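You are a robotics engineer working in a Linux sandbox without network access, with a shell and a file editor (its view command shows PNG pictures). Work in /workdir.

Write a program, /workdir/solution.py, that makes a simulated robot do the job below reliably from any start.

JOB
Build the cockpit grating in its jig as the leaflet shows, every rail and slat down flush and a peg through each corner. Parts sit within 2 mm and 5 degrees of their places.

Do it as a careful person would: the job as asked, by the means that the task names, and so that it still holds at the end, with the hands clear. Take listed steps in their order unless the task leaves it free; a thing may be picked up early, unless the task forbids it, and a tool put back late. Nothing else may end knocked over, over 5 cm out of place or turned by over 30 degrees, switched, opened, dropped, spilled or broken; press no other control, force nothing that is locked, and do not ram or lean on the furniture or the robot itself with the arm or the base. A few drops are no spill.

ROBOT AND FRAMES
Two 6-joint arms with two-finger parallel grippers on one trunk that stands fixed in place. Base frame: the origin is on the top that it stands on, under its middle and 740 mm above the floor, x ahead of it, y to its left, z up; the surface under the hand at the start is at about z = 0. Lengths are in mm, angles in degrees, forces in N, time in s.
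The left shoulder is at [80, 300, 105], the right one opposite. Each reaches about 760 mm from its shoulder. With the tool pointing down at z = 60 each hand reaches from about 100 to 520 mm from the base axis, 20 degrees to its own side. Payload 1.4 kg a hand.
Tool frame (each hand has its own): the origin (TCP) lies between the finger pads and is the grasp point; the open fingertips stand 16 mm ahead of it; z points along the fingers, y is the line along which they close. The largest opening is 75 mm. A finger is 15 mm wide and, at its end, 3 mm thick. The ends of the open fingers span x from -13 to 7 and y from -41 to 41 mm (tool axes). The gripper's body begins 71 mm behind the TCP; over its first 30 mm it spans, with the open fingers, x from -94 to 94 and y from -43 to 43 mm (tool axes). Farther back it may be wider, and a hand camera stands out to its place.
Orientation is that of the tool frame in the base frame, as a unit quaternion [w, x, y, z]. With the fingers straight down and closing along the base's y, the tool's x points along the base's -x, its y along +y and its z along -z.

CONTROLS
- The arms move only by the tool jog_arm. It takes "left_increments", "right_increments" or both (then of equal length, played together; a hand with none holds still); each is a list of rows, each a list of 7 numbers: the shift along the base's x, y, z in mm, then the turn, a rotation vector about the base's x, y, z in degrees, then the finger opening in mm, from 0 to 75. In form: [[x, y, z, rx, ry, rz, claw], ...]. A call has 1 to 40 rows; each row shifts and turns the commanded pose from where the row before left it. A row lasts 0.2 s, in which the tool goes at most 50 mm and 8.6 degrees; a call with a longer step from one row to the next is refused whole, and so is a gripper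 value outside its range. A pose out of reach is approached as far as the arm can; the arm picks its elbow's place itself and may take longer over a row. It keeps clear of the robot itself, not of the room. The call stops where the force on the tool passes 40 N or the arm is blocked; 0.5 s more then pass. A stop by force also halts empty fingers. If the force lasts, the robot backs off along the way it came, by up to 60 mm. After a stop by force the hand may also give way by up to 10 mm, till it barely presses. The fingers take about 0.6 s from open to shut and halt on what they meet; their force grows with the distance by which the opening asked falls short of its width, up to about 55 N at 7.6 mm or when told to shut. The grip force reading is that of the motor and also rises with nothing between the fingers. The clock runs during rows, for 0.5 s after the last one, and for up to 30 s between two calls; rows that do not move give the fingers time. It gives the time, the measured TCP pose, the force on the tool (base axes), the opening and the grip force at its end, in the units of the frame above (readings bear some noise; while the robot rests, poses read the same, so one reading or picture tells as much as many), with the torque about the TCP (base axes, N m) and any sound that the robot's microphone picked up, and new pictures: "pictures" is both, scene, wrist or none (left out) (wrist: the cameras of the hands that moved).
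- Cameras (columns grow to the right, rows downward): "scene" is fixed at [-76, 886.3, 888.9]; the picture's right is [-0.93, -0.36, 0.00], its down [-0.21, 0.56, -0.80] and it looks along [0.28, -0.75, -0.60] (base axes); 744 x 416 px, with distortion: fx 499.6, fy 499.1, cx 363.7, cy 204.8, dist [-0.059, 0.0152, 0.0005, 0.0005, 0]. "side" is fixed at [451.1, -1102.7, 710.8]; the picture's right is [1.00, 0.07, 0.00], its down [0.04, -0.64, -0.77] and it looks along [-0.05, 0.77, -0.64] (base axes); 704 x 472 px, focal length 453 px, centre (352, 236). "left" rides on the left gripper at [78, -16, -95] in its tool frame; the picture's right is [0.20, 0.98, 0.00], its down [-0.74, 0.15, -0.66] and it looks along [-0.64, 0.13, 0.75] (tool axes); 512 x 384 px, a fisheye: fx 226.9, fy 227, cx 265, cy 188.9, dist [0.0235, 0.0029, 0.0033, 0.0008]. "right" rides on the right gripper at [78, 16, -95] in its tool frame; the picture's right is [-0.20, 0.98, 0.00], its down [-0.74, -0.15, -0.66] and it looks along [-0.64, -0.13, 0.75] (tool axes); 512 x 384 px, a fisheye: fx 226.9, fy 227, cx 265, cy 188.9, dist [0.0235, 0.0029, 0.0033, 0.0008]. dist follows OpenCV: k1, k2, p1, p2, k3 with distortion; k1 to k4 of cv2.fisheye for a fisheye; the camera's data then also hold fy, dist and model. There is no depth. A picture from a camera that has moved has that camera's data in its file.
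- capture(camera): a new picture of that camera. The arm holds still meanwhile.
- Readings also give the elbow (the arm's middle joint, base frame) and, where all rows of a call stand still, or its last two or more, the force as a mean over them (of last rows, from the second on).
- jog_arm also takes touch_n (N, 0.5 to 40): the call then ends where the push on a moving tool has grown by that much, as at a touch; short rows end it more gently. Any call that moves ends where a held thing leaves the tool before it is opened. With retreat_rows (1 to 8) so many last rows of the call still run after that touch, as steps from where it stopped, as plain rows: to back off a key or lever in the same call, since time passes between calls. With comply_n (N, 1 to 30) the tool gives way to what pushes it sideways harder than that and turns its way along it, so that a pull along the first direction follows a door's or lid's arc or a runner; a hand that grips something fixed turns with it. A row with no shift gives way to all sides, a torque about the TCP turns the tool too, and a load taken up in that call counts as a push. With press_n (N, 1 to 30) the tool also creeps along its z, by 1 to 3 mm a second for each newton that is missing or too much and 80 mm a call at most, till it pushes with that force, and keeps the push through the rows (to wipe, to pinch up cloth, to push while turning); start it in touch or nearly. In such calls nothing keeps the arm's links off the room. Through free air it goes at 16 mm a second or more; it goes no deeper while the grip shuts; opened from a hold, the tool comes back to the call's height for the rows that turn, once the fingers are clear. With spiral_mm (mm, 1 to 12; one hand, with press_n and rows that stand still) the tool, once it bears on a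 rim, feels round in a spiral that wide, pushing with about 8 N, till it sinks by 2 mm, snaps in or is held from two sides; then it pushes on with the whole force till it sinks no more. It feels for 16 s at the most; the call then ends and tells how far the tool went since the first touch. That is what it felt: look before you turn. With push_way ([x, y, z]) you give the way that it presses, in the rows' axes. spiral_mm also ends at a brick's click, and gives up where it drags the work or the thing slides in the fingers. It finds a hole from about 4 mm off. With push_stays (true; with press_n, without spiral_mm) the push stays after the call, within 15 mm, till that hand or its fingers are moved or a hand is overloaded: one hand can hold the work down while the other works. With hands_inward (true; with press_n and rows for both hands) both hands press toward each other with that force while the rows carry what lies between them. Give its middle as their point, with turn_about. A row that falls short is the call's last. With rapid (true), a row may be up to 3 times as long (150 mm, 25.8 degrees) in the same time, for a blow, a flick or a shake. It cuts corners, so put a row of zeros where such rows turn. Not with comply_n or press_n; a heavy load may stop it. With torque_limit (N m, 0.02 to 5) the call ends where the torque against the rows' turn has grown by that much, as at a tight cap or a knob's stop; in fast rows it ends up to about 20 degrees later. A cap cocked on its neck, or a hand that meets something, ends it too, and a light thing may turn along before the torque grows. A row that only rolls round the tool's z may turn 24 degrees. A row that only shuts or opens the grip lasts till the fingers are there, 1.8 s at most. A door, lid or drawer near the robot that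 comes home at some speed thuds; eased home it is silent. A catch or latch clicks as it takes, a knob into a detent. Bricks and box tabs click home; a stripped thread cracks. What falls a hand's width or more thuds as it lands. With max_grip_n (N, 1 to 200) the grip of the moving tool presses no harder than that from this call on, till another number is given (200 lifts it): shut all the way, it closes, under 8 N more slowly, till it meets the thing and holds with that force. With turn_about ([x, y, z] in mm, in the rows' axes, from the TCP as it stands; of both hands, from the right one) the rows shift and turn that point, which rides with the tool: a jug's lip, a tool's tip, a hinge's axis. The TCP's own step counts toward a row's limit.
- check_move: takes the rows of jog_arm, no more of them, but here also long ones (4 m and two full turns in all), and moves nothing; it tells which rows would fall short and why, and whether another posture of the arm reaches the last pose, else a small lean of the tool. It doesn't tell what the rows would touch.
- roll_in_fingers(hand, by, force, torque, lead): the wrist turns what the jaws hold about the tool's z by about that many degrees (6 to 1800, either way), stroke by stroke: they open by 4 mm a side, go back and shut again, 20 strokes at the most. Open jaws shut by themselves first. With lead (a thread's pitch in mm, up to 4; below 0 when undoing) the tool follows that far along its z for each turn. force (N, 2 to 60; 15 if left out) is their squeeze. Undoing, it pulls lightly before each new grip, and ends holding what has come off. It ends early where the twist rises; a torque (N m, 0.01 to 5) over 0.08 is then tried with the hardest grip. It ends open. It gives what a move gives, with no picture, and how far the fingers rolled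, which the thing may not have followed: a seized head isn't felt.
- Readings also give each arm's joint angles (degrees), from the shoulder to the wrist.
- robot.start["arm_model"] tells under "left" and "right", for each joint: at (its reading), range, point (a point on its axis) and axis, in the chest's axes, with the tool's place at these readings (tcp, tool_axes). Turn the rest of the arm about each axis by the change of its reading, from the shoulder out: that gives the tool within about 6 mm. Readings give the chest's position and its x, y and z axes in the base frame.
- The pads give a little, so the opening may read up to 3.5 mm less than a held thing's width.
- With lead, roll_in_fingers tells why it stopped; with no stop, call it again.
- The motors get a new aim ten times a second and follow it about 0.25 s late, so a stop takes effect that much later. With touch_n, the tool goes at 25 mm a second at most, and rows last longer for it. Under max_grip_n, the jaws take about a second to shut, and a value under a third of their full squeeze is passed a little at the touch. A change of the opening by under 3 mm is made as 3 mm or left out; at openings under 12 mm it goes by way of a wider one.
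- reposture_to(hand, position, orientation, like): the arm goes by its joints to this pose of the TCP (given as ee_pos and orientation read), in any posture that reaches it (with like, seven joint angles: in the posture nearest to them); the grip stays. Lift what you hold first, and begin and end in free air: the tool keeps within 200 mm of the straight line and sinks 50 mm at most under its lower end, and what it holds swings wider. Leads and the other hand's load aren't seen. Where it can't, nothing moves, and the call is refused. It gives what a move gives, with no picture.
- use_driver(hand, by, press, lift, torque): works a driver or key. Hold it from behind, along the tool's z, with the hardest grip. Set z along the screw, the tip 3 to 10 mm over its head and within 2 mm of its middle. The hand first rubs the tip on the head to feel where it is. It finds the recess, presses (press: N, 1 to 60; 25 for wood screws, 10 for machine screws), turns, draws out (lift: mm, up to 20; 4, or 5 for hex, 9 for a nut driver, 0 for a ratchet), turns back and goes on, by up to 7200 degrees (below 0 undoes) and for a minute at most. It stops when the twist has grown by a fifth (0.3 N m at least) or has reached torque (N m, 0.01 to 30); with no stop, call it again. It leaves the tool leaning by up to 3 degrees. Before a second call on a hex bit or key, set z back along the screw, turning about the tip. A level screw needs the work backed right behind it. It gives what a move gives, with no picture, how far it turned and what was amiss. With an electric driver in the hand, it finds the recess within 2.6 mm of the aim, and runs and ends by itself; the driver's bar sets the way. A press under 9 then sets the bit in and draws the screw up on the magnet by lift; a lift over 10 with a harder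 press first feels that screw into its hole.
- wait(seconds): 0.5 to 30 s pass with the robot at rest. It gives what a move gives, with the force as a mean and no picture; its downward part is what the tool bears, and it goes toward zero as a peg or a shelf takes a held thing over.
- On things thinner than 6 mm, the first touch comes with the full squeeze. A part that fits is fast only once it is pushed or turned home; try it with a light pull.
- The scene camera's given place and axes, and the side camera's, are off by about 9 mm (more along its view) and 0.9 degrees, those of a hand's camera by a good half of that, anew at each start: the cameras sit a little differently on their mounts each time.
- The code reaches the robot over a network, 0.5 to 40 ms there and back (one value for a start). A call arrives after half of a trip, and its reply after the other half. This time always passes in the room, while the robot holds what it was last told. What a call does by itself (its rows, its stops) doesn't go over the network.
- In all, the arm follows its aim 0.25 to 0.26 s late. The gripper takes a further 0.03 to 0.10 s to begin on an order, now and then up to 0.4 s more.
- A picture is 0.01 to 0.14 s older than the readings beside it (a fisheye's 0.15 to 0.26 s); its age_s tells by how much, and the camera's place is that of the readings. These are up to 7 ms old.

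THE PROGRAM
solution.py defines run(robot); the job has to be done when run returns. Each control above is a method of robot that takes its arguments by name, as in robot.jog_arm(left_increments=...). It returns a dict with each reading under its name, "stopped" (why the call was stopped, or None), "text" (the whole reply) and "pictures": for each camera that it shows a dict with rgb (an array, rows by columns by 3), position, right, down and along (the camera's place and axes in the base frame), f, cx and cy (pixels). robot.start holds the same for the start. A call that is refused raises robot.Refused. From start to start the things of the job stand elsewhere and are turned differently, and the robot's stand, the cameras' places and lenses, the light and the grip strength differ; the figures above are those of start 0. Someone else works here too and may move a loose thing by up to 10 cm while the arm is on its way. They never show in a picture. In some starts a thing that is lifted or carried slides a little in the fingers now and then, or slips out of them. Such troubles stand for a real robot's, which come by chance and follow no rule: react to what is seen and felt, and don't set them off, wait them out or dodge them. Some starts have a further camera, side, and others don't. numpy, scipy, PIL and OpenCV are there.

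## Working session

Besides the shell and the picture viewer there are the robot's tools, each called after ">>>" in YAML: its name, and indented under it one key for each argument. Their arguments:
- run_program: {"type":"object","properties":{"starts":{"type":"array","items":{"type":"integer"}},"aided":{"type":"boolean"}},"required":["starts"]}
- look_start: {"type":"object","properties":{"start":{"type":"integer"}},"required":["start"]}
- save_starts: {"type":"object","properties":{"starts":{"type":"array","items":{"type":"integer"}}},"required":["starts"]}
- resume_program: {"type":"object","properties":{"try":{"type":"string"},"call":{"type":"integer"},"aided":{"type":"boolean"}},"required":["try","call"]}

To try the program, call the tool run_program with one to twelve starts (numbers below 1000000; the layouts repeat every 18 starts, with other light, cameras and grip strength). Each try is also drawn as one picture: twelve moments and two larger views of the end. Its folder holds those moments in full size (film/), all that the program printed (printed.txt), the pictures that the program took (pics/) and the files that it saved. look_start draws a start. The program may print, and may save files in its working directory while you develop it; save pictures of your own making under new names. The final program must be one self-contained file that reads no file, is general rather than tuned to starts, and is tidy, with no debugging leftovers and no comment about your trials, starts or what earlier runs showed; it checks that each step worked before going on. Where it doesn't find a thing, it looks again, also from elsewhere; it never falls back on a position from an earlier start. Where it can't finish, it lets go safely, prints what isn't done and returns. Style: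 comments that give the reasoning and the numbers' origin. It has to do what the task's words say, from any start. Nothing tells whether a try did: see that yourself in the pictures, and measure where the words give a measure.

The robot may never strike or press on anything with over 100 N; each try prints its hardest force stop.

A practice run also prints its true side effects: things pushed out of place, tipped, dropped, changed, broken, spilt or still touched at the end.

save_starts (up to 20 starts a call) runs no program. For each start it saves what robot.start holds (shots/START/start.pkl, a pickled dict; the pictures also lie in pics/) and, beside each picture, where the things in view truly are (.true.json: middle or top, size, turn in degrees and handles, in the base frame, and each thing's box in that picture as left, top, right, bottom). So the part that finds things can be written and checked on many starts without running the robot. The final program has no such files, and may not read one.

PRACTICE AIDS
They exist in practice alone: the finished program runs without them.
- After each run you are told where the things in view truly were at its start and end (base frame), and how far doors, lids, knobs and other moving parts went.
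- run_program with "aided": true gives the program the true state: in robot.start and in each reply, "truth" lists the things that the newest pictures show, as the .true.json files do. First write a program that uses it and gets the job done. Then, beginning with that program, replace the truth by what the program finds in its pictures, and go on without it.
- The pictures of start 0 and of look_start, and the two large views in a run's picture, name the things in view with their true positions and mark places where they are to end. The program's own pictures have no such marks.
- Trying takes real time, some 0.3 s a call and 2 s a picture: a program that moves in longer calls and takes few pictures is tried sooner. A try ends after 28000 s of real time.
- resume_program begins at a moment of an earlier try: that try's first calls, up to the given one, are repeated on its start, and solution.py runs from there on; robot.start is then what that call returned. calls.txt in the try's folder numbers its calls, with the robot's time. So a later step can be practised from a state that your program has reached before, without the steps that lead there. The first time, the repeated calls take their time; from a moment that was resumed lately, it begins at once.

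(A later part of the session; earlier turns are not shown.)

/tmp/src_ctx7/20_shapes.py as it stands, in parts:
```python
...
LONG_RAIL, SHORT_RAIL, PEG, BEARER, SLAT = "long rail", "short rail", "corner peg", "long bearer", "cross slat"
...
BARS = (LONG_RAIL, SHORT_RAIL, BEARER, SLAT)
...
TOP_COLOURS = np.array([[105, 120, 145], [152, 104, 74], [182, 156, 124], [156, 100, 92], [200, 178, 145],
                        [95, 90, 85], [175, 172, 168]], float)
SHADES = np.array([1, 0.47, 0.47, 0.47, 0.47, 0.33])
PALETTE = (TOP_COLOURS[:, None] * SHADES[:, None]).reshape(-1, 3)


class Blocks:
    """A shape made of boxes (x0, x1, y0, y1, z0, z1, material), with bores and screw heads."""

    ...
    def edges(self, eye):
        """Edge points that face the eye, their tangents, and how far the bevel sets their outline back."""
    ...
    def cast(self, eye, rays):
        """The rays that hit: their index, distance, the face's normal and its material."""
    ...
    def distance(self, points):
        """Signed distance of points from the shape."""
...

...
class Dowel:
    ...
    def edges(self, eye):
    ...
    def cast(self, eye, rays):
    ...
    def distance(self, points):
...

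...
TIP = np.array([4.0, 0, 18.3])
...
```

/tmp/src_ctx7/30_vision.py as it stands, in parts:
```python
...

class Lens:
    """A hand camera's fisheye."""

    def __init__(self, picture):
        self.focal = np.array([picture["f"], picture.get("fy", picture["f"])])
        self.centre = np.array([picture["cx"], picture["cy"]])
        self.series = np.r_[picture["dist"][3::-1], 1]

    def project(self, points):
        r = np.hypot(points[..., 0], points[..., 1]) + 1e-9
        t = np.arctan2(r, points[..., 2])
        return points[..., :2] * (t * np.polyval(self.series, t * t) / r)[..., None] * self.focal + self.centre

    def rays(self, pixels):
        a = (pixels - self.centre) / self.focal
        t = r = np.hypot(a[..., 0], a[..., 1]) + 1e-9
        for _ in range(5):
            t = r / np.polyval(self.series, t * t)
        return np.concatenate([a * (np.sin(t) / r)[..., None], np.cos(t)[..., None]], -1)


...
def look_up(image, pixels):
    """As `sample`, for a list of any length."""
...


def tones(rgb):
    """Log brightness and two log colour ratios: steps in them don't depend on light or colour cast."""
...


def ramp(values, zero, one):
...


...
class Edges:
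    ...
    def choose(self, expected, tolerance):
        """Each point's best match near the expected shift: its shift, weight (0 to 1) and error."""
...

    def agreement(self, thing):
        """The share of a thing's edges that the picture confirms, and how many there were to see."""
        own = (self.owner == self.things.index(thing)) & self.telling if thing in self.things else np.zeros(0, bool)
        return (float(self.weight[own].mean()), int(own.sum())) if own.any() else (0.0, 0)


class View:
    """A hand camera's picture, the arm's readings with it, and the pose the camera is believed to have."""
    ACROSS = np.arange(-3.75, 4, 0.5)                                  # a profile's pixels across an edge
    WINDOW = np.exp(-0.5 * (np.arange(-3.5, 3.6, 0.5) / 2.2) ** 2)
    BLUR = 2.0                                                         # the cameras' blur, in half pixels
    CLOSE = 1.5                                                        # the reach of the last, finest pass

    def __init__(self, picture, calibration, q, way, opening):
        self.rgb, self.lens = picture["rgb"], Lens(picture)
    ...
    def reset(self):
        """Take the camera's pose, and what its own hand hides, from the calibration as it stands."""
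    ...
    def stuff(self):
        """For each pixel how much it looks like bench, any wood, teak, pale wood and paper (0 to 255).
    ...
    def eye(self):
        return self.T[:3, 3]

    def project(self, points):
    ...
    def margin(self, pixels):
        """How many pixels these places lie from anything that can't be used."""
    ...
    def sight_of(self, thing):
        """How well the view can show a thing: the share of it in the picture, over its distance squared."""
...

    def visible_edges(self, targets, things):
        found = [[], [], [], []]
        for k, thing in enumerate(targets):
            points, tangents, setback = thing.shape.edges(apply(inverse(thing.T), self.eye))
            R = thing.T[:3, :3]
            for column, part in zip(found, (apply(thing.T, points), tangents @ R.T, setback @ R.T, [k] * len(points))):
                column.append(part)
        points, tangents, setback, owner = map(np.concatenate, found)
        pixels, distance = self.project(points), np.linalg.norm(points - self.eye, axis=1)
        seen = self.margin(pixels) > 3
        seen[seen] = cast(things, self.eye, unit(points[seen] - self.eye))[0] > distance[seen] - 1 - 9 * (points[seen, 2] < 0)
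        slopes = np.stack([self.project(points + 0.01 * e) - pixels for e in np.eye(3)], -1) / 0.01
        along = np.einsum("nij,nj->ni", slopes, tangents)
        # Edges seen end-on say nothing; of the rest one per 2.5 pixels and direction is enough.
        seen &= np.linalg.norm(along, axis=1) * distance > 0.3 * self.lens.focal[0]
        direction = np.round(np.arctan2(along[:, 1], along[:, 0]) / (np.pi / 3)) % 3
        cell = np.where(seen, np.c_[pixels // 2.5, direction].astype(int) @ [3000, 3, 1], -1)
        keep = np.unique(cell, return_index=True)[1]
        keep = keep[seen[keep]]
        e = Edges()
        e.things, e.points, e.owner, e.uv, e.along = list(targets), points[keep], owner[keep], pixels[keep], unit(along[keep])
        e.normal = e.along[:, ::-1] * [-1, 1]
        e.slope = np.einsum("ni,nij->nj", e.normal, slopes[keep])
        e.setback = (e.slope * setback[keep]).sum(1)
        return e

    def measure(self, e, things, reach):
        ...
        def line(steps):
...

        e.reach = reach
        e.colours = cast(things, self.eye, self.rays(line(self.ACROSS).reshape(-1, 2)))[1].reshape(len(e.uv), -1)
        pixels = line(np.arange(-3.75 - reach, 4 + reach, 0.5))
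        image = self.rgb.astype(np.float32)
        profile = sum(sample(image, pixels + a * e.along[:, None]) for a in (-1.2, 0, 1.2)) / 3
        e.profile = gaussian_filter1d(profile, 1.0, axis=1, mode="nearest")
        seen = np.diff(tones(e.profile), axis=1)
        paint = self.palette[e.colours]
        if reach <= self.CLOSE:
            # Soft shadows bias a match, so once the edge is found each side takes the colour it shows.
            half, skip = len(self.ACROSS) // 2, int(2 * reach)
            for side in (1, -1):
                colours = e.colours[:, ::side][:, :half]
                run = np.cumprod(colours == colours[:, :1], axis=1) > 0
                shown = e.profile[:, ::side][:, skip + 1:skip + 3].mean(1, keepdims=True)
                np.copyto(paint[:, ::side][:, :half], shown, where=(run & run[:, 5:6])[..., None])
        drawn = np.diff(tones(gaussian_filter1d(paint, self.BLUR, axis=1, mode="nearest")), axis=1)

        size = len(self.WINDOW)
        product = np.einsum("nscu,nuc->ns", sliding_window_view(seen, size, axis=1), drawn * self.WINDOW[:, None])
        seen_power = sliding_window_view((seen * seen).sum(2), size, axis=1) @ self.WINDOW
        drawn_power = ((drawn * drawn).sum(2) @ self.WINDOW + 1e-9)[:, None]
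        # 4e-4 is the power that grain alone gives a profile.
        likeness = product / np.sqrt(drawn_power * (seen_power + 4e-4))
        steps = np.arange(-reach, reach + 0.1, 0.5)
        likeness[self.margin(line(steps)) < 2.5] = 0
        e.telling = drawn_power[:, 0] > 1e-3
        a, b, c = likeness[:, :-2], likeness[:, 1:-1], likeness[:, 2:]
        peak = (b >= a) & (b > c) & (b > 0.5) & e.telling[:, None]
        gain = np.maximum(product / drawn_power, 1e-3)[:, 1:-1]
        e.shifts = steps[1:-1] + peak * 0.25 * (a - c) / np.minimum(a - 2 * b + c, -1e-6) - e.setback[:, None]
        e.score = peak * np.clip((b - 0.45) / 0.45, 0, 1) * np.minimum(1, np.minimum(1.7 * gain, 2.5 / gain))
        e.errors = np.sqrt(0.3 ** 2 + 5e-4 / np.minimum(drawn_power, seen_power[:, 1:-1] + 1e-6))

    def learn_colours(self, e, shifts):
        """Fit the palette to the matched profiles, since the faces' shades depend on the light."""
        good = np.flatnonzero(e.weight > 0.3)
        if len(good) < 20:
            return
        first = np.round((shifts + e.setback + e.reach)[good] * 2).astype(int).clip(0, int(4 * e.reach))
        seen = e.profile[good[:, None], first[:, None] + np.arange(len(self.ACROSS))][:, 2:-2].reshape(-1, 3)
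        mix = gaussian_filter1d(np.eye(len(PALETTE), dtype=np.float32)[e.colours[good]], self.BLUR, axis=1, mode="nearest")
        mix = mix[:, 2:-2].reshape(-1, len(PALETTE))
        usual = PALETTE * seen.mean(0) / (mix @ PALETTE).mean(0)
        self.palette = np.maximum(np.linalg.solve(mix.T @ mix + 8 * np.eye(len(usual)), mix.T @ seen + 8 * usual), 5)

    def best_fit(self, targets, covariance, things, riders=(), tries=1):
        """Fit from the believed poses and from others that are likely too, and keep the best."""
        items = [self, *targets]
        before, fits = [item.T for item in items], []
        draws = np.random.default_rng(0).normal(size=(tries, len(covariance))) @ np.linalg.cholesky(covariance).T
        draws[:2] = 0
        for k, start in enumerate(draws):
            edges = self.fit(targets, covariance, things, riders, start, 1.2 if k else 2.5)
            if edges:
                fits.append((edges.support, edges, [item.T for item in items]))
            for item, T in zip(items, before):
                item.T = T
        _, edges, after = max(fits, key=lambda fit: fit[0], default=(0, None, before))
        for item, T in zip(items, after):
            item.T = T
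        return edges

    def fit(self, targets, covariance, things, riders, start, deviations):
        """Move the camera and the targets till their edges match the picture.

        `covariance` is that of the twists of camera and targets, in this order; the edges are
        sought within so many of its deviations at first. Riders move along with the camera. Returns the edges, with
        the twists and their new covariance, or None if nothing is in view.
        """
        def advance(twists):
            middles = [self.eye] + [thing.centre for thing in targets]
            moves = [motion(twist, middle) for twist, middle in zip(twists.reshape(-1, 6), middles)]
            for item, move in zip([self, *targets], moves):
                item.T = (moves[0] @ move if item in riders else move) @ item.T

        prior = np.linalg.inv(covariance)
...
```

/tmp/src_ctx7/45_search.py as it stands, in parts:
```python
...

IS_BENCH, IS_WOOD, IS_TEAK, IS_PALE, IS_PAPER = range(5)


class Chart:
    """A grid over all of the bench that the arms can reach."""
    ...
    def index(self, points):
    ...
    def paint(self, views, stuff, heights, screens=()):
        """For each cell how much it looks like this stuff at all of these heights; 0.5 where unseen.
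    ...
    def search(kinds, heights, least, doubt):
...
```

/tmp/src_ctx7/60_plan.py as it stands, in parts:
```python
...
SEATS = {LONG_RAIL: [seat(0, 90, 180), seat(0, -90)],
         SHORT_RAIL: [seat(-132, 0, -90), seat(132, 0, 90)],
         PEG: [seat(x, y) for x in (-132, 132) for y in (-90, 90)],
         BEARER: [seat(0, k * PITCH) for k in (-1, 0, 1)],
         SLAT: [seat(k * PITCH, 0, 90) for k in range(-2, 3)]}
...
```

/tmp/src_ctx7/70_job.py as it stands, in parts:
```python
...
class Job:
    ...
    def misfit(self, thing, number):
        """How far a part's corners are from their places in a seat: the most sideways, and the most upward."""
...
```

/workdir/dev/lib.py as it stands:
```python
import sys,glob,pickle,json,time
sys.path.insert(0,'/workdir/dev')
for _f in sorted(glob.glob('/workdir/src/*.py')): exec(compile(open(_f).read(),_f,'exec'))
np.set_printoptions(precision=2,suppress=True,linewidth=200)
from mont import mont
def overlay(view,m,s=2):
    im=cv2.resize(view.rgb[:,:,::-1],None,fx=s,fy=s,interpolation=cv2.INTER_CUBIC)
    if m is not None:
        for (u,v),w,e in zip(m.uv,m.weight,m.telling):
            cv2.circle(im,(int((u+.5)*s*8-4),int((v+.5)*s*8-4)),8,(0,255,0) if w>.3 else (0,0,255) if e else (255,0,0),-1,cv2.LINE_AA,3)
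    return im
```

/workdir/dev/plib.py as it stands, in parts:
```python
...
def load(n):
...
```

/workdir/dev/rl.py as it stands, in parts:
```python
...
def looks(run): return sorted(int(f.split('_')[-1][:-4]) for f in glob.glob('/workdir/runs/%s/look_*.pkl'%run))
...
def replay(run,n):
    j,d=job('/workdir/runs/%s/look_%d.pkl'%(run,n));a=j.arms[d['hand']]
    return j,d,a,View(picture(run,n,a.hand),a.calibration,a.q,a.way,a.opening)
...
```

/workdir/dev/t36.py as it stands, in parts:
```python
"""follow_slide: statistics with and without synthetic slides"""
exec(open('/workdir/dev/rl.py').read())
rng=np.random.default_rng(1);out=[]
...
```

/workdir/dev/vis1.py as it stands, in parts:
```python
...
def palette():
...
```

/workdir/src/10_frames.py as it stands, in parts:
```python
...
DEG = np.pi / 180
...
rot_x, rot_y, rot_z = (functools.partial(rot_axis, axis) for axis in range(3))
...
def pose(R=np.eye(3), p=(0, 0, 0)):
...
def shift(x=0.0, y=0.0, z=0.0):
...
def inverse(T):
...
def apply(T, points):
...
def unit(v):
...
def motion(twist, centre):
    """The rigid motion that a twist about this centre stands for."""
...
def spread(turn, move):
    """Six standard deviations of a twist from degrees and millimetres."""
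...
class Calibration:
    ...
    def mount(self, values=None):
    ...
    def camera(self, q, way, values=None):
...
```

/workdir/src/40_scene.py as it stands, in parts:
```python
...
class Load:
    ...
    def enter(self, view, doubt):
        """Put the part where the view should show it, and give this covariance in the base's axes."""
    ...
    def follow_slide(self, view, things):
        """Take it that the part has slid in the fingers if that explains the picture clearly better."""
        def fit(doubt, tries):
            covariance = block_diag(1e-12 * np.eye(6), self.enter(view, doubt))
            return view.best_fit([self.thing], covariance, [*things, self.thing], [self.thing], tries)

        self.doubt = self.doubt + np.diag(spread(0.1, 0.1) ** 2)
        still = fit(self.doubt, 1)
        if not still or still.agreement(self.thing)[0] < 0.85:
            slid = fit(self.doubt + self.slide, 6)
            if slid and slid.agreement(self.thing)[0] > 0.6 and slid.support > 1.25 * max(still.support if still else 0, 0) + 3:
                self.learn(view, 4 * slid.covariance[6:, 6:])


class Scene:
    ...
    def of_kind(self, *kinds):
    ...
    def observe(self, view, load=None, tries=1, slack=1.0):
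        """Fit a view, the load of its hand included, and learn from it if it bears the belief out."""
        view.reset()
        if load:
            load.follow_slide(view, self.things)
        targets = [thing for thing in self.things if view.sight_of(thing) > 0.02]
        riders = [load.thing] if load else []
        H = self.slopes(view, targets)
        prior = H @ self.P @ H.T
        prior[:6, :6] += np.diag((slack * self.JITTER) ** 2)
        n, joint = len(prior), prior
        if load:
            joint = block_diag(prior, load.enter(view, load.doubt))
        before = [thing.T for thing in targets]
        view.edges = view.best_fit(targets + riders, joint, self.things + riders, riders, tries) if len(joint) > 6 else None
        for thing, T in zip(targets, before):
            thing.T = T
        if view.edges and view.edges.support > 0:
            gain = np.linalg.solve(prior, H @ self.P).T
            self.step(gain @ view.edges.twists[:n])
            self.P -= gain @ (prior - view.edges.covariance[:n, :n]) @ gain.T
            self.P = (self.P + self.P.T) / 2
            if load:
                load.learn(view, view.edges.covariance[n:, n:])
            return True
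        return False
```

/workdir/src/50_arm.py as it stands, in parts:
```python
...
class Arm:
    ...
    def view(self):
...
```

```bash
cd /workdir && cat dev/o.py; python - <<'E'
import pickle,numpy as np
O=pickle.load(open('/tmp/s1.pkl','rb'))+pickle.load(open('/tmp/s2.pkl','rb'))
for o in O:
    if o[3]==0 and o[2] in('cross slat','corner peg') and o[0][-1] in '50': print(o[0][4:],o[1],o[2][:2],'tilt %.0f sl%d | %.1f %.2f %d %.1f | %.1f %.2f %d %.1f'%o[4:])
E
```

```text
import sys,cv2,numpy as np
run=sys.argv[1];ims=[cv2.imread('/workdir/runs/%s/o%04d.jpg'%(run,int(n))) for n in sys.argv[2:]]
while len(ims)%2 and len(ims)>1: ims.append(ims[0]*0)
cv2.imwrite('/tmp/a.png',np.vstack([np.hstack(ims[k:k+2]) for k in range(0,len(ims),2)]))
start5 278 cr tilt 8 sl1 | -2.2 0.27 53 0.6 | -1.0 0.31 51 4.1
start5 284 cr tilt 1 sl6 | -2.2 0.25 34 0.6 | 2.7 0.38 40 2.7
start5 295 cr tilt 1 sl6 | 2.6 0.42 25 0.5 | 3.3 0.42 29 1.8
start5 306 cr tilt 3 sl6 | 0.4 0.36 33 1.2 | 6.3 0.54 27 5.1
start5 310 cr tilt 10 sl1 | -0.6 0.31 50 1.1 | 7.4 0.46 53 3.8
start5 329 cr tilt 0 sl1 | -6.4 0.19 56 0.6 | -6.1 0.19 55 1.2
start5 396 cr tilt 8 sl1 | -0.9 0.30 51 0.8 | 3.9 0.38 51 2.6
start5 407 cr tilt 8 sl1 | -7.6 0.19 52 1.3 | -5.5 0.20 48 3.9
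start5 450 cr tilt 13 sl1 | -0.8 0.29 54 0.3 | 11.9 0.52 56 1.4
start5 464 cr tilt 12 sl6 | 4.6 0.46 31 0.5 | 7.2 0.53 31 5.0
start5 468 cr tilt 15 sl1 | 0.1 0.32 58 1.1 | 10.1 0.49 59 4.3
start5 533 cr tilt 35 sl1 | 1.4 0.37 21 0.1 | 2.1 0.40 21 1.3
start5 535 cr tilt 37 sl1 | 1.8 0.42 16 0.3 | 1.5 0.41 14 4.3
start5 559 co tilt 1 sl1 | -2.6 0.07 11 0.1 | -2.4 0.08 11 0.6
start5 569 co tilt 1 sl6 | 0.0 0.00 0 0.0 | 0.0 0.00 0 0.0
start5 607 co tilt 30 sl1 | 0.7 0.49 4 0.1 | 0.8 0.49 4 0.2
start5 609 co tilt 17 sl1 | 0.7 0.49 4 0.1 | 0.0 0.00 0 0.0
start5 613 co tilt 29 sl6 | 0.0 0.00 0 0.0 | 0.0 0.00 0 0.0
start5 636 co tilt 17 sl1 | 0.0 0.00 0 0.0 | -5.5 0.10 12 15.3
start5 642 co tilt 30 sl6 | 0.0 0.00 0 0.0 | -2.1 0.14 4 10.5
start10 339 cr tilt 13 sl6 | 3.8 0.46 28 0.5 | 9.5 0.59 35 4.6
start10 391 cr tilt 30 sl1 | -1.4 0.27 44 0.3 | -1.5 0.27 41 1.8
start10 452 cr tilt 38 sl1 | 11.2 0.59 39 0.4 | 14.5 0.67 40 10.5
start10 481 cr tilt 11 sl6 | 2.6 0.40 29 0.5 | 4.0 0.44 29 2.4
start10 513 cr tilt 41 sl1 | -0.6 0.26 15 0.1 | 1.6 0.44 15 3.1
start10 524 cr tilt 37 sl6 | 0.0 0.00 0 0.0 | 0.0 0.00 0 0.0
start10 539 co tilt 10 sl1 | -0.7 0.25 15 0.1 | -0.7 0.26 16 1.1
start10 547 co tilt 9 sl6 | 0.0 0.00 0 0.0 | 0.0 0.00 0 0.0
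start10 567 co tilt 13 sl1 | -3.4 0.00 11 0.2 | -3.4 0.00 11 1.4
```

```bash
cd /workdir && cat > dev/t38.py <<'E'
exec(open('/workdir/dev/rl.py').read())
ims=[]
for arg in sys.argv[1:]:
    run,n=arg.split(':');j,d,a,v=replay(run,int(n));l=a.load
    l.enter(v,l.doubt);e=v.best_fit([l.thing],1e-12*np.eye(12),[*j.scene.things,l.thing],[l.thing],1)
    s=2.6;x0,y0,w,h=130,60,270,230
    im=cv2.resize((255*(v.rgb[y0:y0+h,x0:x0+w,::-1]/255.)**.7).astype(np.uint8),None,fx=s,fy=s,interpolation=cv2.INTER_CUBIC)
    cs=cv2.findContours(v.hidden.astype(np.uint8),cv2.RETR_LIST,cv2.CHAIN_APPROX_NONE)[0]
    for c in cs: cv2.polylines(im,[((c[:,0]-[x0,y0]+.5)*s).astype(np.int32)],True,(255,255,0),1)
    if e:
      for (u,w_),wt,t in zip(e.uv,e.weight,e.telling): cv2.circle(im,(int((u-x0+.5)*s),int((w_-y0+.5)*s)),1,(0,255,0) if wt>.3 else (0,0,255) if t else (255,0,0),-1)
    ims.append(im)
cv2.imwrite('/tmp/a.png',np.vstack([np.hstack(ims[k:k+2]) for k in range(0,len(ims),2)]))
E
python dev/t38.py 027_start5:278 027_start5:329 027_start5:559 027_start10:567
```

```text
(no output)
```

View /tmp/a.png

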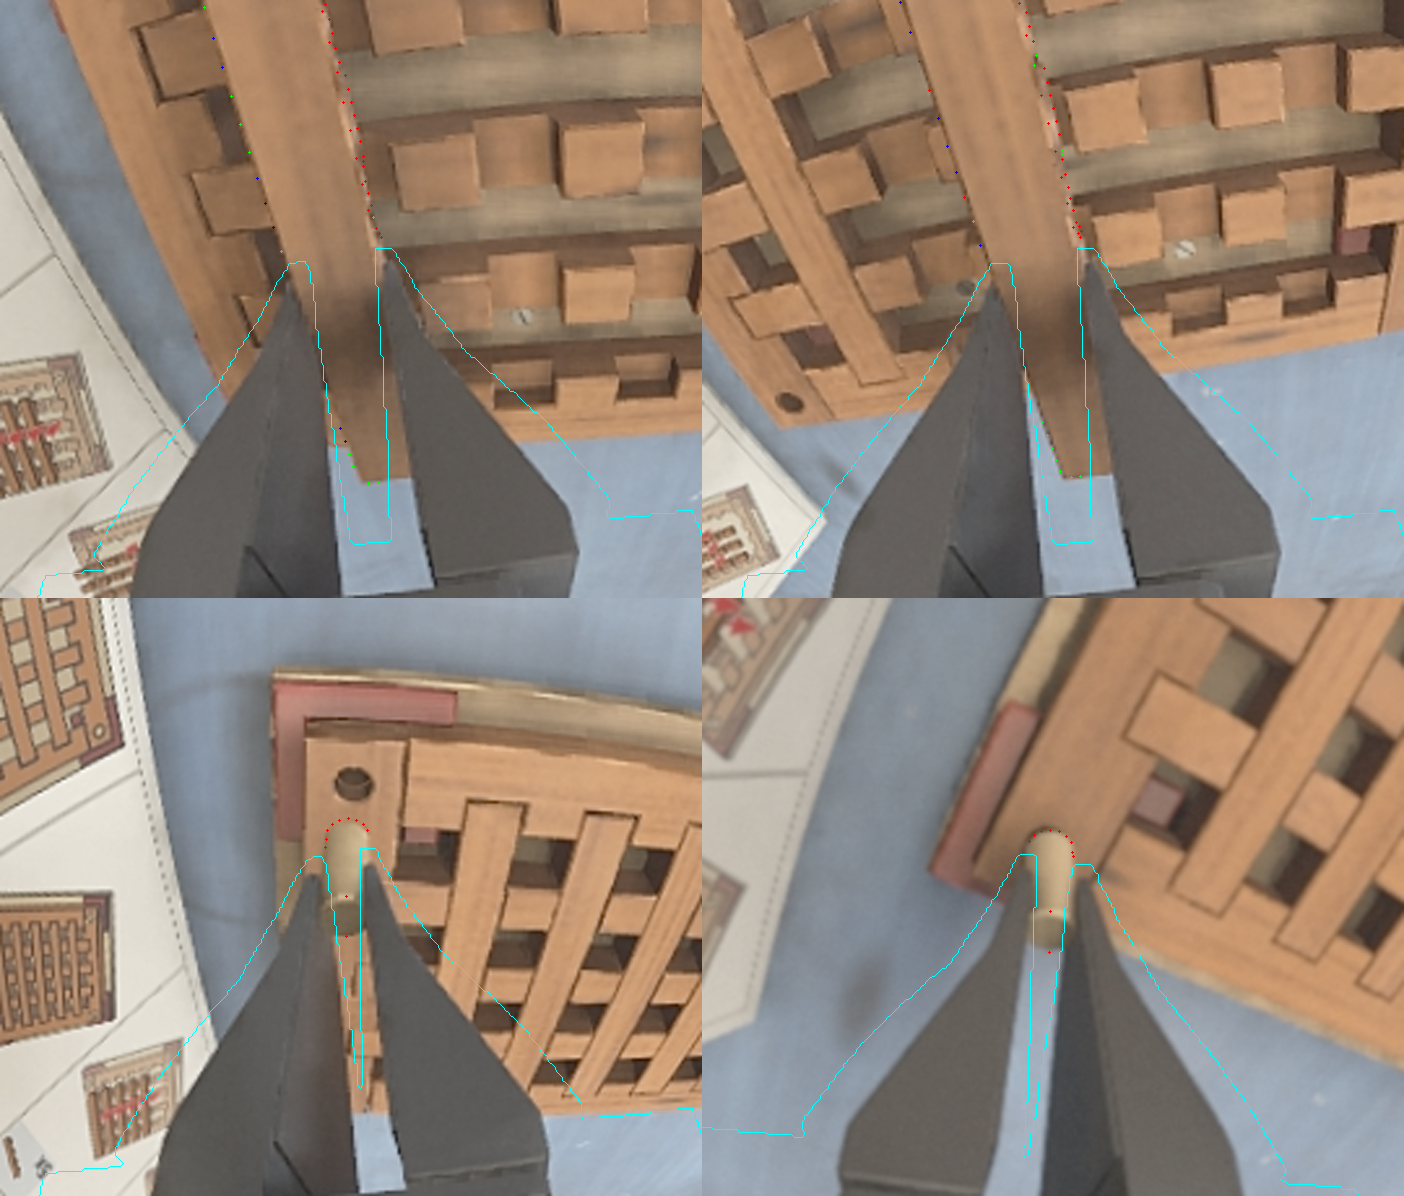

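```bash
cd /workdir && cat > dev/t39.py <<'E'
"""side shade against azimuth"""
exec(open('/workdir/dev/rl.py').read())
for run in sys.argv[1:]:
    rows=[];tops=[]
    for n in looks(run)[:70:2]:
        j,d,a,v=replay(run,n)
        things=j.scene.things+([a.load.thing] if a.load else [])
        if a.load: a.load.enter(v,a.load.doubt)
        for t in things:
            if t.kind not in BARS or t.seat is not None or v.sight_of(t)<.3: continue
            hi=t.shape.hi;x=np.linspace(-60,60,25);z=15 if t.kind==SLAT else 5
            def val(p,nrm):
                p=apply(t.T,p);dist=np.linalg.norm(p-v.eye,axis=1);r=unit(p-v.eye);uv=v.project(p)
                ok=(v.margin(uv)>4)&(cast(things,v.eye,r)[0]>dist-1.5)&(-(r@nrm)*5*227/dist>2.2)
                return np.median(look_up(v.rgb.astype(np.float32).mean(2),uv[ok])) if ok.sum()>8 else None
            xs=np.r_[[k*42+o for k in(-1.5,-.5,.5,1.5) for o in(-4,-2,0,2,4)]]
            top=val(np.c_[xs,0*xs-3,0*xs+20],t.T[:3,2])
            for s in(-1,1):
                nrm=t.T[:3,1]*s;side=val(np.c_[xs,0*xs+s*hi[1],0*xs+10],nrm)
                if top and side: rows.append((np.arctan2(nrm[1],nrm[0])/DEG%360,side/top));tops.append(top)
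    R=np.array(rows);b=(R[:,0]+15)//30%12
    print(run,'top %d-%d'%tuple(np.percentile(tops,[10,90])),' '.join('%d:%.2f±%.2f(%d)'%(k*30,np.median(R[b==k,1]),R[b==k,1].std(),(b==k).sum()) for k in range(12) if (b==k).any()))
E
python dev/t39.py 027_start2 027_start3 027_start4 027_start5 027_start6 027_start10
```

```text
027_start2 top 74-98 90:0.49±0.04(4) 180:0.65±0.03(7) 270:0.48±0.02(3)
027_start3 top 85-103 0:0.30±0.00(2) 90:0.50±0.03(2) 180:0.50±0.04(9) 270:0.47±0.00(2)
027_start4 top 128-153 180:0.51±0.00(3) 270:0.53±0.00(1) 300:0.48±0.00(1)
027_start5 top 106-132 60:0.38±0.00(2) 90:0.53±0.03(2) 180:0.59±0.04(7) 270:0.54±0.04(6)
027_start6 top 118-131 180:0.62±0.00(1) 270:0.47±0.00(1)
027_start10 top 107-126 180:0.48±0.02(3) 210:0.59±0.07(2) 270:0.49±0.01(2)
```

```bash
cd /workdir && python - <<'E'
f='src/30_vision.py'
s=open(f).read()
a=s.index("        paint = self.palette[e.colours]\n");b=s.index("    def learn_colours")
new='''        steps = np.arange(-reach, reach + 0.1, 0.5)
        usable = self.margin(line(steps)) > 2.5
        # A face that is seen at a slant or turned to a lamp shines, so each edge is also drawn with bright sides.
        drawings = [self.compare(e, palette[e.colours], seen, usable) for palette in (self.palette, self.palette * GLOSS)[:VARIANT[0]]]
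        e.telling = drawings[0][0]
        score, offset, e.errors = (np.choose(np.argmax([VARIANT[1] ** k * d[1] for k, d in enumerate(drawings)], axis=0), [VARIANT[1] ** (k * (n == 1)) * d[n] for k, d in enumerate(drawings)]) for n in (1, 2, 3))
        e.score, e.shifts = score * e.telling[:, None], steps[1:-1] + offset - e.setback[:, None]

    def compare(self, e, paint, seen, usable):
        """Which edges are distinct; and at each shift a match's score, its finer offset and its error."""
        if e.reach <= self.CLOSE:
            # Soft shadows bias a match, so once the edge is found each side takes the colour it shows.
            half, skip = len(self.ACROSS) // 2, int(2 * e.reach)
            for side in (1, -1):
                colours = e.colours[:, ::side][:, :half]
                run = np.cumprod(colours == colours[:, :1], axis=1) > 0
                shown = e.profile[:, ::side][:, skip + 1:skip + 3].mean(1, keepdims=True)
                np.copyto(paint[:, ::side][:, :half], shown, where=(run & run[:, 5:6])[..., None])
        drawn = np.diff(tones(gaussian_filter1d(paint, self.BLUR, axis=1, mode="nearest")), axis=1)
        if e.reach > self.CLOSE:
            # Where the colour changes, that is a surer sign than the brightness.
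            trust = np.ones((len(drawn), 1, 3))
            trust[:, 0, 0] = 1 - VARIANT[2] * ramp((drawn[..., 1:] ** 2).sum(2) @ self.WINDOW, 0.002, VARIANT[3])
            drawn, seen = drawn * trust, seen * trust

        size = len(self.WINDOW)
        product = np.einsum("nscu,nuc->ns", sliding_window_view(seen, size, axis=1), drawn * self.WINDOW[:, None])
        seen_power = sliding_window_view((seen * seen).sum(2), size, axis=1) @ self.WINDOW
        drawn_power = ((drawn * drawn).sum(2) @ self.WINDOW + 1e-9)[:, None]
        # 4e-4 is the power that grain alone gives a profile.
        likeness = usable * product / np.sqrt(drawn_power * (seen_power + 4e-4))
        telling = drawn_power[:, 0] > 1e-3
        a, b, c = likeness[:, :-2], likeness[:, 1:-1], likeness[:, 2:]
        peak = (b >= a) & (b > c) & (b > 0.5) & telling[:, None]
        gain = np.maximum(product / drawn_power, 1e-3)[:, 1:-1]
        score = peak * np.clip((b - 0.45) / 0.45, 0, 1) * np.minimum(1, np.minimum(1.7 * gain, 2.5 / gain))
        errors = np.sqrt(0.3 ** 2 + 5e-4 / np.minimum(drawn_power, seen_power[:, 1:-1] + 1e-6))
        return telling, score, peak * 0.25 * (a - c) / np.minimum(a - 2 * b + c, -1e-6), errors

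'''
s=s[:a]+new+s[b:]
s=s.replace('class Lens:','VARIANT = [1, 0.8, 0, 0.02]\nGLOSS = np.tile([1, 2.3, 2.3, 2.3, 2.3, 1], len(TOP_COLOURS))[:, None]\n\n\nclass Lens:')
open(f,'w').write(s)
E
cat > dev/t40.py <<'E'
"""matcher variants: agreement of true and displaced things, held and loose"""
exec(open('/workdir/dev/rl.py').read())
V=eval(sys.argv[1]);cases=[];rng=np.random.default_rng(1)
for run in ('027_start2','027_start3','027_start4','027_start5','027_start6','027_start10'):
    for n in looks(run):
        d=pickle.load(open('/workdir/runs/%s/look_%d.pkl'%(run,n),'rb'))
        if not d['load']: ref=None;age=0
        else:
            age+=1
            if age==2: ref=d['load']['grasp']
        if d['slack']==1 and rng.random()<(.9 if d['load'] and d['load']['thing'][0]==PEG else .17) and (ref is not None or not d['load']): cases.append((run,n,ref))
for var in V:
    VARIANT[:]=var;rng=np.random.default_rng(2);R=collections.defaultdict(list);t0=time.time()
    for run,n,ref in cases:
        j,d,a,v=replay(run,n);l=a.load;m=a.calibration.mount();tw=np.r_[0,rng.normal()*5*DEG,0,rng.normal()*4,0,rng.normal()*2];off=rng.normal(size=(30,3))
        if l:
            def fit(g,doubt,tries):
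                l.grasp=g;v.reset();v.palette=PALETTE
                e=v.best_fit([l.thing],block_diag(1e-12*np.eye(6),l.enter(v,doubt)),[*j.scene.things,l.thing],[l.thing],tries)
                err=np.linalg.norm(apply(inverse(v.T)@l.thing.T,l.thing.box)-apply(ref,l.thing.box),axis=1).max()
                return (e.agreement(l.thing)[0] if e else 0),err
            D=np.diag(spread(.4,.4)**2);g=inverse(m)@motion(tw,TIP)@m@ref
            R['held '+l.thing.kind].append((fit(ref,D,1)[0],fit(g,D,1)[0],fit(g,D+l.slide,4)[1]))
        else:
            j.scene.observe(v);T=v.T
            for k,t in enumerate(j.scene.of_kind(*SEATS)):
                ag,c=v.edges.agreement(t)
                tr=d['truth'] and [q for q in d['truth'] if q['name']==t.kind and np.linalg.norm(q['centre']-t.centre)<20]
                if v.sight_of(t)>.6 and c>12 and tr and t.seat is None:
                    T0=t.T;t.T=shift(*unit(off[k,:2])*14)@t.T@pose(rot_z(off[k,2]*.15));v.T=T
                    e=v.best_fit([t],block_diag(1e-12*np.eye(6),np.diag(spread(.2,.5)**2)),j.scene.things);t.T=T0
                    R['peg' if t.kind==PEG else 'bar'].append((ag,e.agreement(t)[0] if e else 0,0))
    print(var,'%.0fs'%(time.time()-t0))
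    for k in sorted(R):
        A=np.array(R[k]);print('   %-17s %3d true'%(k,len(A)),np.percentile(A[:,0],[2,10,50]).round(2),'false',np.percentile(A[:,1],[50,90]).round(2),'err',np.percentile(A[:,2],[50,80]).round(1))
E
head -3 dev/lib.py; (OMP_NUM_THREADS=1 timeout 570 python dev/t40.py "[[1,.8,0,.02],[1,.8,.7,.02]]" >/tmp/1.txt 2>&1 & OMP_NUM_THREADS=1 timeout 570 python dev/t40.py "[[2,.8,0,.02],[2,.8,.7,.02]]" > /tmp/2.txt 2>&1; wait; cat /tmp/1.txt /tmp/2.txt)
```

```text
import sys,glob,pickle,json,time
sys.path.insert(0,'/workdir/dev')
for _f in sorted(glob.glob('/workdir/src/*.py')): exec(compile(open(_f).read(),_f,'exec'))
[1, 0.8, 0, 0.02] 34s
   bar                94 true [0.37 0.61 0.76] false [0.05 0.14] err [0. 0.]
   held corner peg    12 true [0.   0.   0.08] false [0.   0.08] err [4.6 5.8]
   held cross slat    16 true [0.25 0.28 0.33] false [0.22 0.38] err [5.4 6.9]
   held long bearer    8 true [0.39 0.45 0.72] false [0.37 0.47] err [1.9 2.5]
   held long rail      5 true [0.56 0.58 0.66] false [0.41 0.5 ] err [0.6 1.1]
   held short rail     3 true [0.43 0.43 0.45] false [0.33 0.38] err [1.  1.2]
   peg                50 true [0.02 0.19 0.7 ] false [0.   0.14] err [0. 0.]
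[1, 0.8, 0.7, 0.02] 34s
   bar                94 true [0.45 0.65 0.79] false [0.05 0.14] err [0. 0.]
   held corner peg    12 true [0.   0.03 0.43] false [0.05 0.17] err [1.3 4.9]
   held cross slat    16 true [0.29 0.29 0.39] false [0.24 0.42] err [5.  7.1]
   held long bearer    8 true [0.41 0.47 0.72] false [0.37 0.48] err [1.9 2.3]
   held long rail      5 true [0.58 0.62 0.69] false [0.39 0.56] err [0.8 1.5]
   held short rail     3 true [0.47 0.47 0.49] false [0.37 0.41] err [1.  1.3]
   peg                50 true [0.02 0.49 0.81] false [0.   0.16] err [0. 0.]
[2, 0.8, 0, 0.02] 36s
   bar                94 true [0.39 0.65 0.79] false [0.06 0.16] err [0. 0.]
   held corner peg    12 true [0.   0.03 0.46] false [0.06 0.2 ] err [2.3 5.1]
   held cross slat    16 true [0.23 0.29 0.38] false [0.23 0.38] err [2.8 6.2]
   held long bearer    8 true [0.43 0.49 0.72] false [0.39 0.47] err [1.9 2.4]
   held long rail      5 true [0.56 0.6  0.69] false [0.41 0.58] err [0.6 1.1]
   held short rail     3 true [0.45 0.46 0.46] false [0.33 0.38] err [0.9 1.2]
   peg                50 true [0.02 0.52 0.81] false [0.   0.15] err [0. 0.]
[2, 0.8, 0.7, 0.02] 36s
   bar                94 true [0.45 0.67 0.8 ] false [0.06 0.15] err [0. 0.]
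   held corner peg    12 true [0.   0.04 0.54] false [0.08 0.25] err [1.6 4.8]
   held cross slat    16 true [0.29 0.34 0.48] false [0.24 0.44] err [2.8 6.2]
   held long bearer    8 true [0.44 0.5  0.72] false [0.41 0.49] err [1.9 2.4]
   held long rail      5 true [0.59 0.62 0.7 ] false [0.41 0.58] err [0.8 1.5]
   held short rail     3 true [0.5 0.5 0.5] false [0.37 0.41] err [0.9 1.2]
   peg                50 true [0.02 0.61 0.84] false [0.   0.16] err [0. 0.]
```

```bash
cd /workdir && python - <<'E'
def sub(f,a,b,n=1):
    s=open(f).read();assert s.count(a)>=1,(f,a);open(f,'w').write(s.replace(a,b,n))
f='src/30_vision.py'
sub(f,'VARIANT = [1, 0.8, 0, 0.02]\nGLOSS = np.tile([1, 2.3, 2.3, 2.3, 2.3, 1], len(TOP_COLOURS))[:, None]\n\n\n','')
s=open(f).read();a=s.index("        # A face that is seen at a slant or turned");b=s.index("    def compare")
s=s[:a]+'''        e.telling, *dull = self.compare(e, self.palette[e.colours], seen, usable)
        # A side that is seen at a slant or faces a lamp shines. That is less usual, so it counts for less.
        _, *bright = self.compare(e, (self.palette * GLOSS)[e.colours], seen, usable)
        bright[0] *= 0.8 * e.telling[:, None]
        e.score, offset, e.errors = np.where(bright[0] > dull[0], bright, dull)
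        e.shifts = steps[1:-1] + offset - e.setback[:, None]

'''+s[b:]
s=s.replace("1 - VARIANT[2] * ramp((drawn[..., 1:] ** 2).sum(2) @ self.WINDOW, 0.002, VARIANT[3])","1 - 0.7 * ramp((drawn[..., 1:] ** 2).sum(2) @ self.WINDOW, 0.002, 0.02)")
s=s.replace('''    def visible_edges(self''','''    def agreement(self, thing):
        return self.edges.agreement(thing) if self.edges else (0.0, 0)

    def lacks(self, thing):
        """Whether a part should be plain to see here, but neither its edges nor its colour are."""
        share, count = self.agreement(thing)
        if share > 0.3 or count < (12 if thing.kind == PEG else 30) or self.sight_of(thing) < 0.6:
            return False
        points = np.random.default_rng(0).uniform(thing.shape.lo, thing.shape.hi, (600, 3))
        pixels = self.project(apply(thing.T, points[thing.shape.distance(points) < -2]))
        pixels = pixels[self.margin(pixels) > 2]
        return look_up(self.stuff[IS_WOOD if thing.kind == PEG else IS_TEAK], pixels).sum() < 0.85 * 255 * len(pixels)

    def visible_edges(self''')
s=s.replace('class Lens:','IS_BENCH, IS_WOOD, IS_TEAK, IS_PALE, IS_PAPER = range(5)\n\n\nclass Lens:')
s=s.replace('''sought within so many of its deviations at first. Riders move along with the camera. Returns the edges, with
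        the twists and their new covariance, or None if nothing is in view.''','''sought within so many of its deviations at first. Riders move along with the camera.
        Returns the edges, with the twists and their new covariance, or None if nothing is in view.''')
open(f,'w').write(s)
sub('src/45_search.py','IS_BENCH, IS_WOOD, IS_TEAK, IS_PALE, IS_PAPER = range(5)\n\n\n','')
sub('src/20_shapes.py','''.reshape(-1, 3)


class Blocks''','''.reshape(-1, 3)
GLOSS = np.tile([1, 2.3, 2.3, 2.3, 2.3, 1], len(TOP_COLOURS))[:, None]


class Blocks''')
E
cat dev/t17.py; cat dev/plib.py | head -40
(OMP_NUM_THREADS=1 timeout 550 python dev/t36.py /tmp/s1.pkl 027_start2 027_start5 027_start3 & OMP_NUM_THREADS=1 timeout 550 python dev/t36.py /tmp/s2.pkl 027_start4 027_start10 027_start6; wait); python dev/t37.py
```

```text
exec(open('/workdir/dev/plib.py').read())
for n in map(int,sys.argv[1:]):
    scene,views=booted(n);t=time.time();LOG.clear()
    find_leaflet(scene,views);find_bench(scene,views);find_parts(scene,views)
    ok=[s[0] for k,s in LOG if s[0]>SURE];no=[(round(s[0],2),k.kind,k.centre[:2].round().tolist()) for k,s in LOG if 0<=s[0]<=SURE]
    print('start',n,'time',round(time.time()-t),'least',np.sort(ok)[:3],'margin',np.sort([s[0]-s[1] for k,s in LOG if s[0]>SURE and len(s)>1])[:2],'rejected',len(no),sorted(no)[-1:],'holes',np.array([-s[0] for k,s in LOG if s[0]<0]));compare(scene,n)
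    pickle.dump(([(k.kind,k.T) for k in scene.things],scene.bench),open(f'/workdir/dev/world_{n}.pkl','wb'))
exec(open('/workdir/dev/lib.py').read())
import layouts
def load(n):
    f=sorted(glob.glob(f'/workdir/runs/02[23]_start{n}/survey.pkl'))[-1]
    scene=Scene();S=pickle.load(open(f,'rb'))
    return scene,[View(s['picture'],scene.calibrations[s['hand']],s['q'],s['way'],s['opening']) for s in S]
def boot(scene,views):
    for h in HANDS:
        own=[v for v in views if v.calibration.hand==h and v.opening>70];c=scene.calibrations[h]
        tips=find_fingertips([v.rgb for v in own],own[0].lens,c.mount(),own[0].opening)
        if tips is not None: scene.learn_mount(h,own[0].lens,tips,own[0].opening)
        else: print('NO TIPS',h)
    views[:]=[v for v in views if v.opening<70]
    for v in views: v.reset()
    t=time.time();calibrate_on_jig(scene,views);jig,=scene.of_kind(JIG)
    for v in sorted(views,key=lambda v:-v.sight_of(jig)): scene.observe(v,tries=2)
    for v in views: v.reset()
    print('jig',jig.T[:2,3],round(heading(jig.T)/DEG,1),['%.2f'%v.edges.agreement(jig)[0] for v in views if v.edges and v.edges.agreement(jig)[1]>50],round(time.time()-t))
    return jig
def compare(scene,n):
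    T=layouts.truth(n);left=[t for t in scene.things if t.kind in (*BARS,PEG)];ds=[]
    for t in T:
        c=[k for k in left if k.kind==t['name'] and np.linalg.norm(k.centre-t['centre'])<30]
        if not c: print('  MISSING',t['name'],t['centre'],t['yaw']);continue
        k=min(c,key=lambda k:np.linalg.norm(k.centre-t['centre']));left.remove(k);ds.append(k.centre-t['centre'])
        per=360 if 'rail' in k.kind else 180
        d=(heading(k.T)/DEG-t['yaw']+per/2)%per-per/2
        if k.T[2,2]<.9 or k.kind!=PEG and abs(d)>3: print('  WRONG',t['name'],t['centre'],t['yaw'],round(d),k.T[2,2].round(2))
    for k in left: print('  EXTRA',k.kind,k.centre)

def booted(n):
    scene,views=load(n);P,c,T=pickle.load(open(f'/workdir/dev/boot_{n}.pkl','rb'))
    scene.P=P;scene.things=[Thing(JIG,T)]
    for h in HANDS: scene.calibrations[h].values=c[h]
    views=[v for v in views if v.opening<70]
    for v in views: v.reset()
    return scene,views
corner peg 0 10 still agr [0.   0.   0.22 0.61] n 2.0 err [0.03 0.21] slid agr [0.   0.02 0.32] err [ 0.76  1.41 11.18]
corner peg 1 10 still agr [0.   0.   0.   0.22] n 0.0 err [3.86 5.1 ] slid agr [0.   0.   0.13] err [ 4.3  10.48 12.74]
cross slat 0 46 still agr [0.2  0.34 0.47 0.66] n 49.0 err [0.56 1.23] slid agr [0.35 0.46 0.56] err [2.51 3.9  7.67]
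cross slat 1 46 still agr [0.05 0.23 0.3  0.5 ] n 45.5 err [ 9.83 16.76] slid agr [0.28 0.46 0.55] err [3.69 6.83 8.47]
long bearer 0 29 still agr [0.19 0.52 0.61 0.81] n 107.0 err [0.66 2.99] slid agr [0.45 0.6  0.64] err [1.97 4.77 8.38]
long bearer 1 29 still agr [0.06 0.29 0.4  0.57] n 106.0 err [11.64 21.31] slid agr [0.38 0.58 0.63] err [ 2.07  5.66 12.32]
long rail 0 18 still agr [0.53 0.6  0.69 0.82] n 110.0 err [0.57 1.42] slid agr [0.54 0.62 0.7 ] err [1.06 2.56 2.77]
long rail 1 18 still agr [0.27 0.32 0.38 0.69] n 109.5 err [ 7.17 27.57] slid agr [0.52 0.62 0.7 ] err [1.07 2.49 3.01]
short rail 0 12 still agr [0.47 0.57 0.59 0.68] n 94.0 err [0.49 0.7 ] slid agr [0.48 0.57 0.6 ] err [0.98 1.1  1.4 ]
short rail 1 12 still agr [0.2  0.26 0.33 0.51] n 98.5 err [ 6.91 15.58] slid agr [0.42 0.57 0.6 ] err [0.92 1.12 1.43]
0.5 1.1 1 no slide: taken 0.36 err>3 0.183 | slide: taken 0.70 err>3 0.49 (was 0.88)
0.5 1.15 2 no slide: taken 0.25 err>3 0.157 | slide: taken 0.69 err>3 0.50 (was 0.88)
0.5 1.25 3 no slide: taken 0.17 err>3 0.122 | slide: taken 0.65 err>3 0.50 (was 0.88)
0.5 1.5 4 no slide: taken 0.10 err>3 0.087 | slide: taken 0.59 err>3 0.50 (was 0.88)
0.6 1.1 1 no slide: taken 0.20 err>3 0.122 | slide: taken 0.51 err>3 0.59 (was 0.88)
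0.6 1.15 2 no slide: taken 0.12 err>3 0.096 | slide: taken 0.50 err>3 0.60 (was 0.88)
0.6 1.25 3 no slide: taken 0.07 err>3 0.070 | slide: taken 0.47 err>3 0.61 (was 0.88)
0.6 1.5 4 no slide: taken 0.03 err>3 0.043 | slide: taken 0.43 err>3 0.61 (was 0.88)
0.7 1.1 1 no slide: taken 0.09 err>3 0.061 | slide: taken 0.28 err>3 0.73 (was 0.88)
0.7 1.15 2 no slide: taken 0.07 err>3 0.052 | slide: taken 0.28 err>3 0.73 (was 0.88)
0.7 1.25 3 no slide: taken 0.03 err>3 0.035 | slide: taken 0.26 err>3 0.73 (was 0.88)
0.7 1.5 4 no slide: taken 0.01 err>3 0.026 | slide: taken 0.23 err>3 0.73 (was 0.88)
```

```bash
cd /workdir && python - <<'E'
def sub(f,a,b,n=1):
    s=open(f).read();assert s.count(a)>=1,(f,a);open(f,'w').write(s.replace(a,b,n))
f='src/40_scene.py'
sub(f,'slid.support > 1.25 * max(still.support if still else 0, 0) + 3','slid.support > 1.5 * max(still.support if still else 0, 0) + 4')
sub(f,'still.agreement(self.thing)[0] < 0.85','still.agreement(self.thing)[0] < 0.7')
sub(f,'''        if load:
            load.follow_slide''','''        # The test for a slide takes the camera's pose as given.
        if load and slack == 1:
            load.follow_slide''')
E
cat > dev/t41.py <<'E'
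"""agreement at the look after a part is let go in its seat"""
exec(open('/workdir/dev/rl.py').read())
R=collections.defaultdict(list)
for run in ('027_start2','027_start3','027_start4','027_start5','027_start6','027_start10'):
    for l in open('runs/%s/out.txt'%run):
        if 'ACCEPT' in l:
            n=int(re.search(r'#(\d+)',l)[1]);j,d,a,v=replay(run,n);t=j.scene.things[-1];j.scene.observe(v)
            k=min(range(len(SEATS[t.kind])),key=lambda k:j.misfit(t,k)[0])
            R[t.kind].append((*v.agreement(t),*j.misfit(t,k)))
            if t.kind==SLAT: R['others'].append((min([v.agreement(o)[0] for o in j.scene.things if o.seat is not None and v.agreement(o)[1]>30]),0,0,0))
for k,A in R.items(): A=np.array(A);print(k,'agr',np.sort(A[:,0])[:5].round(2),'count',np.sort(A[:,1])[:3],'side',A[:,2].max().round(1),'high',A[:,3].min().round(1),A[:,3].max().round(1))
E
python dev/t41.py; python -c "
import json;T=json.load(open('/workdir/shots/3/pics/000_scene.true.json'));T=T if isinstance(T,list) else T['things']
print([t for t in T if 'leaf' in t['name'] or 'jig' in t['name']]);print({t['name'] for t in T})"; cat dev/layouts.py | head -20; python dev/top.py 027_start6:60 027_start3:60
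```

```text
long rail agr [0.61 0.61 0.68 0.69 0.7 ] count [141. 165. 168.] side 1.1 high -0.4 1.2
short rail agr [0.5  0.51 0.52 0.55 0.6 ] count [114. 118. 135.] side 1.7 high -0.8 1.3
long bearer agr [0.63 0.65 0.66 0.68 0.69] count [147. 161. 163.] side 1.7 high -0.9 0.8
cross slat agr [0.43 0.58 0.59 0.61 0.67] count [26. 26. 30.] side 1.1 high -1.4 1.5
others agr [0.19 0.3  0.35 0.36 0.41] count [0. 0. 0.] side 0.0 high 0.0 0.0
corner peg agr [0.6  0.61 0.67 0.72 0.73] count [15. 15. 22.] side 0.9 high -0.7 0.4
[]
{'long bearer', 'long rail', 'short rail', 'corner peg', 'cross slat'}
import json,glob,cv2,numpy as np,pickle,sys
sys.path.insert(0,'/workdir/dev')
from mont import mont
def truth(n):
    out={}
    for f in glob.glob(f'/workdir/shots/{n}/pics/*.true.json'):
        for t in json.load(open(f))['things']:
            out[(t['name'],tuple(t['centre']))]=t
    return list(out.values())
if __name__=='__main__':
    ims=[]
    for n in range(18):
        s=0.42
        im=np.full((int(900*s),int(1500*s),3),255,np.uint8)
        P=lambda x,y:(int((650-y)*s),int((850-x)*s))
        for b in (300,-300):
            cv2.circle(im,P(60,b),int(50*s),(0,0,0),1);cv2.circle(im,P(60,b),int(510*s),(200,200,200),1);cv2.circle(im,P(60,b),int(650*s),(220,220,255),1)
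        T=truth(n)
        for t in T:
            c=t['centre'];a=np.radians(t['yaw']);u=np.array([np.cos(a),np.sin(a)]);v=np.array([-u[1],u[0]])
```

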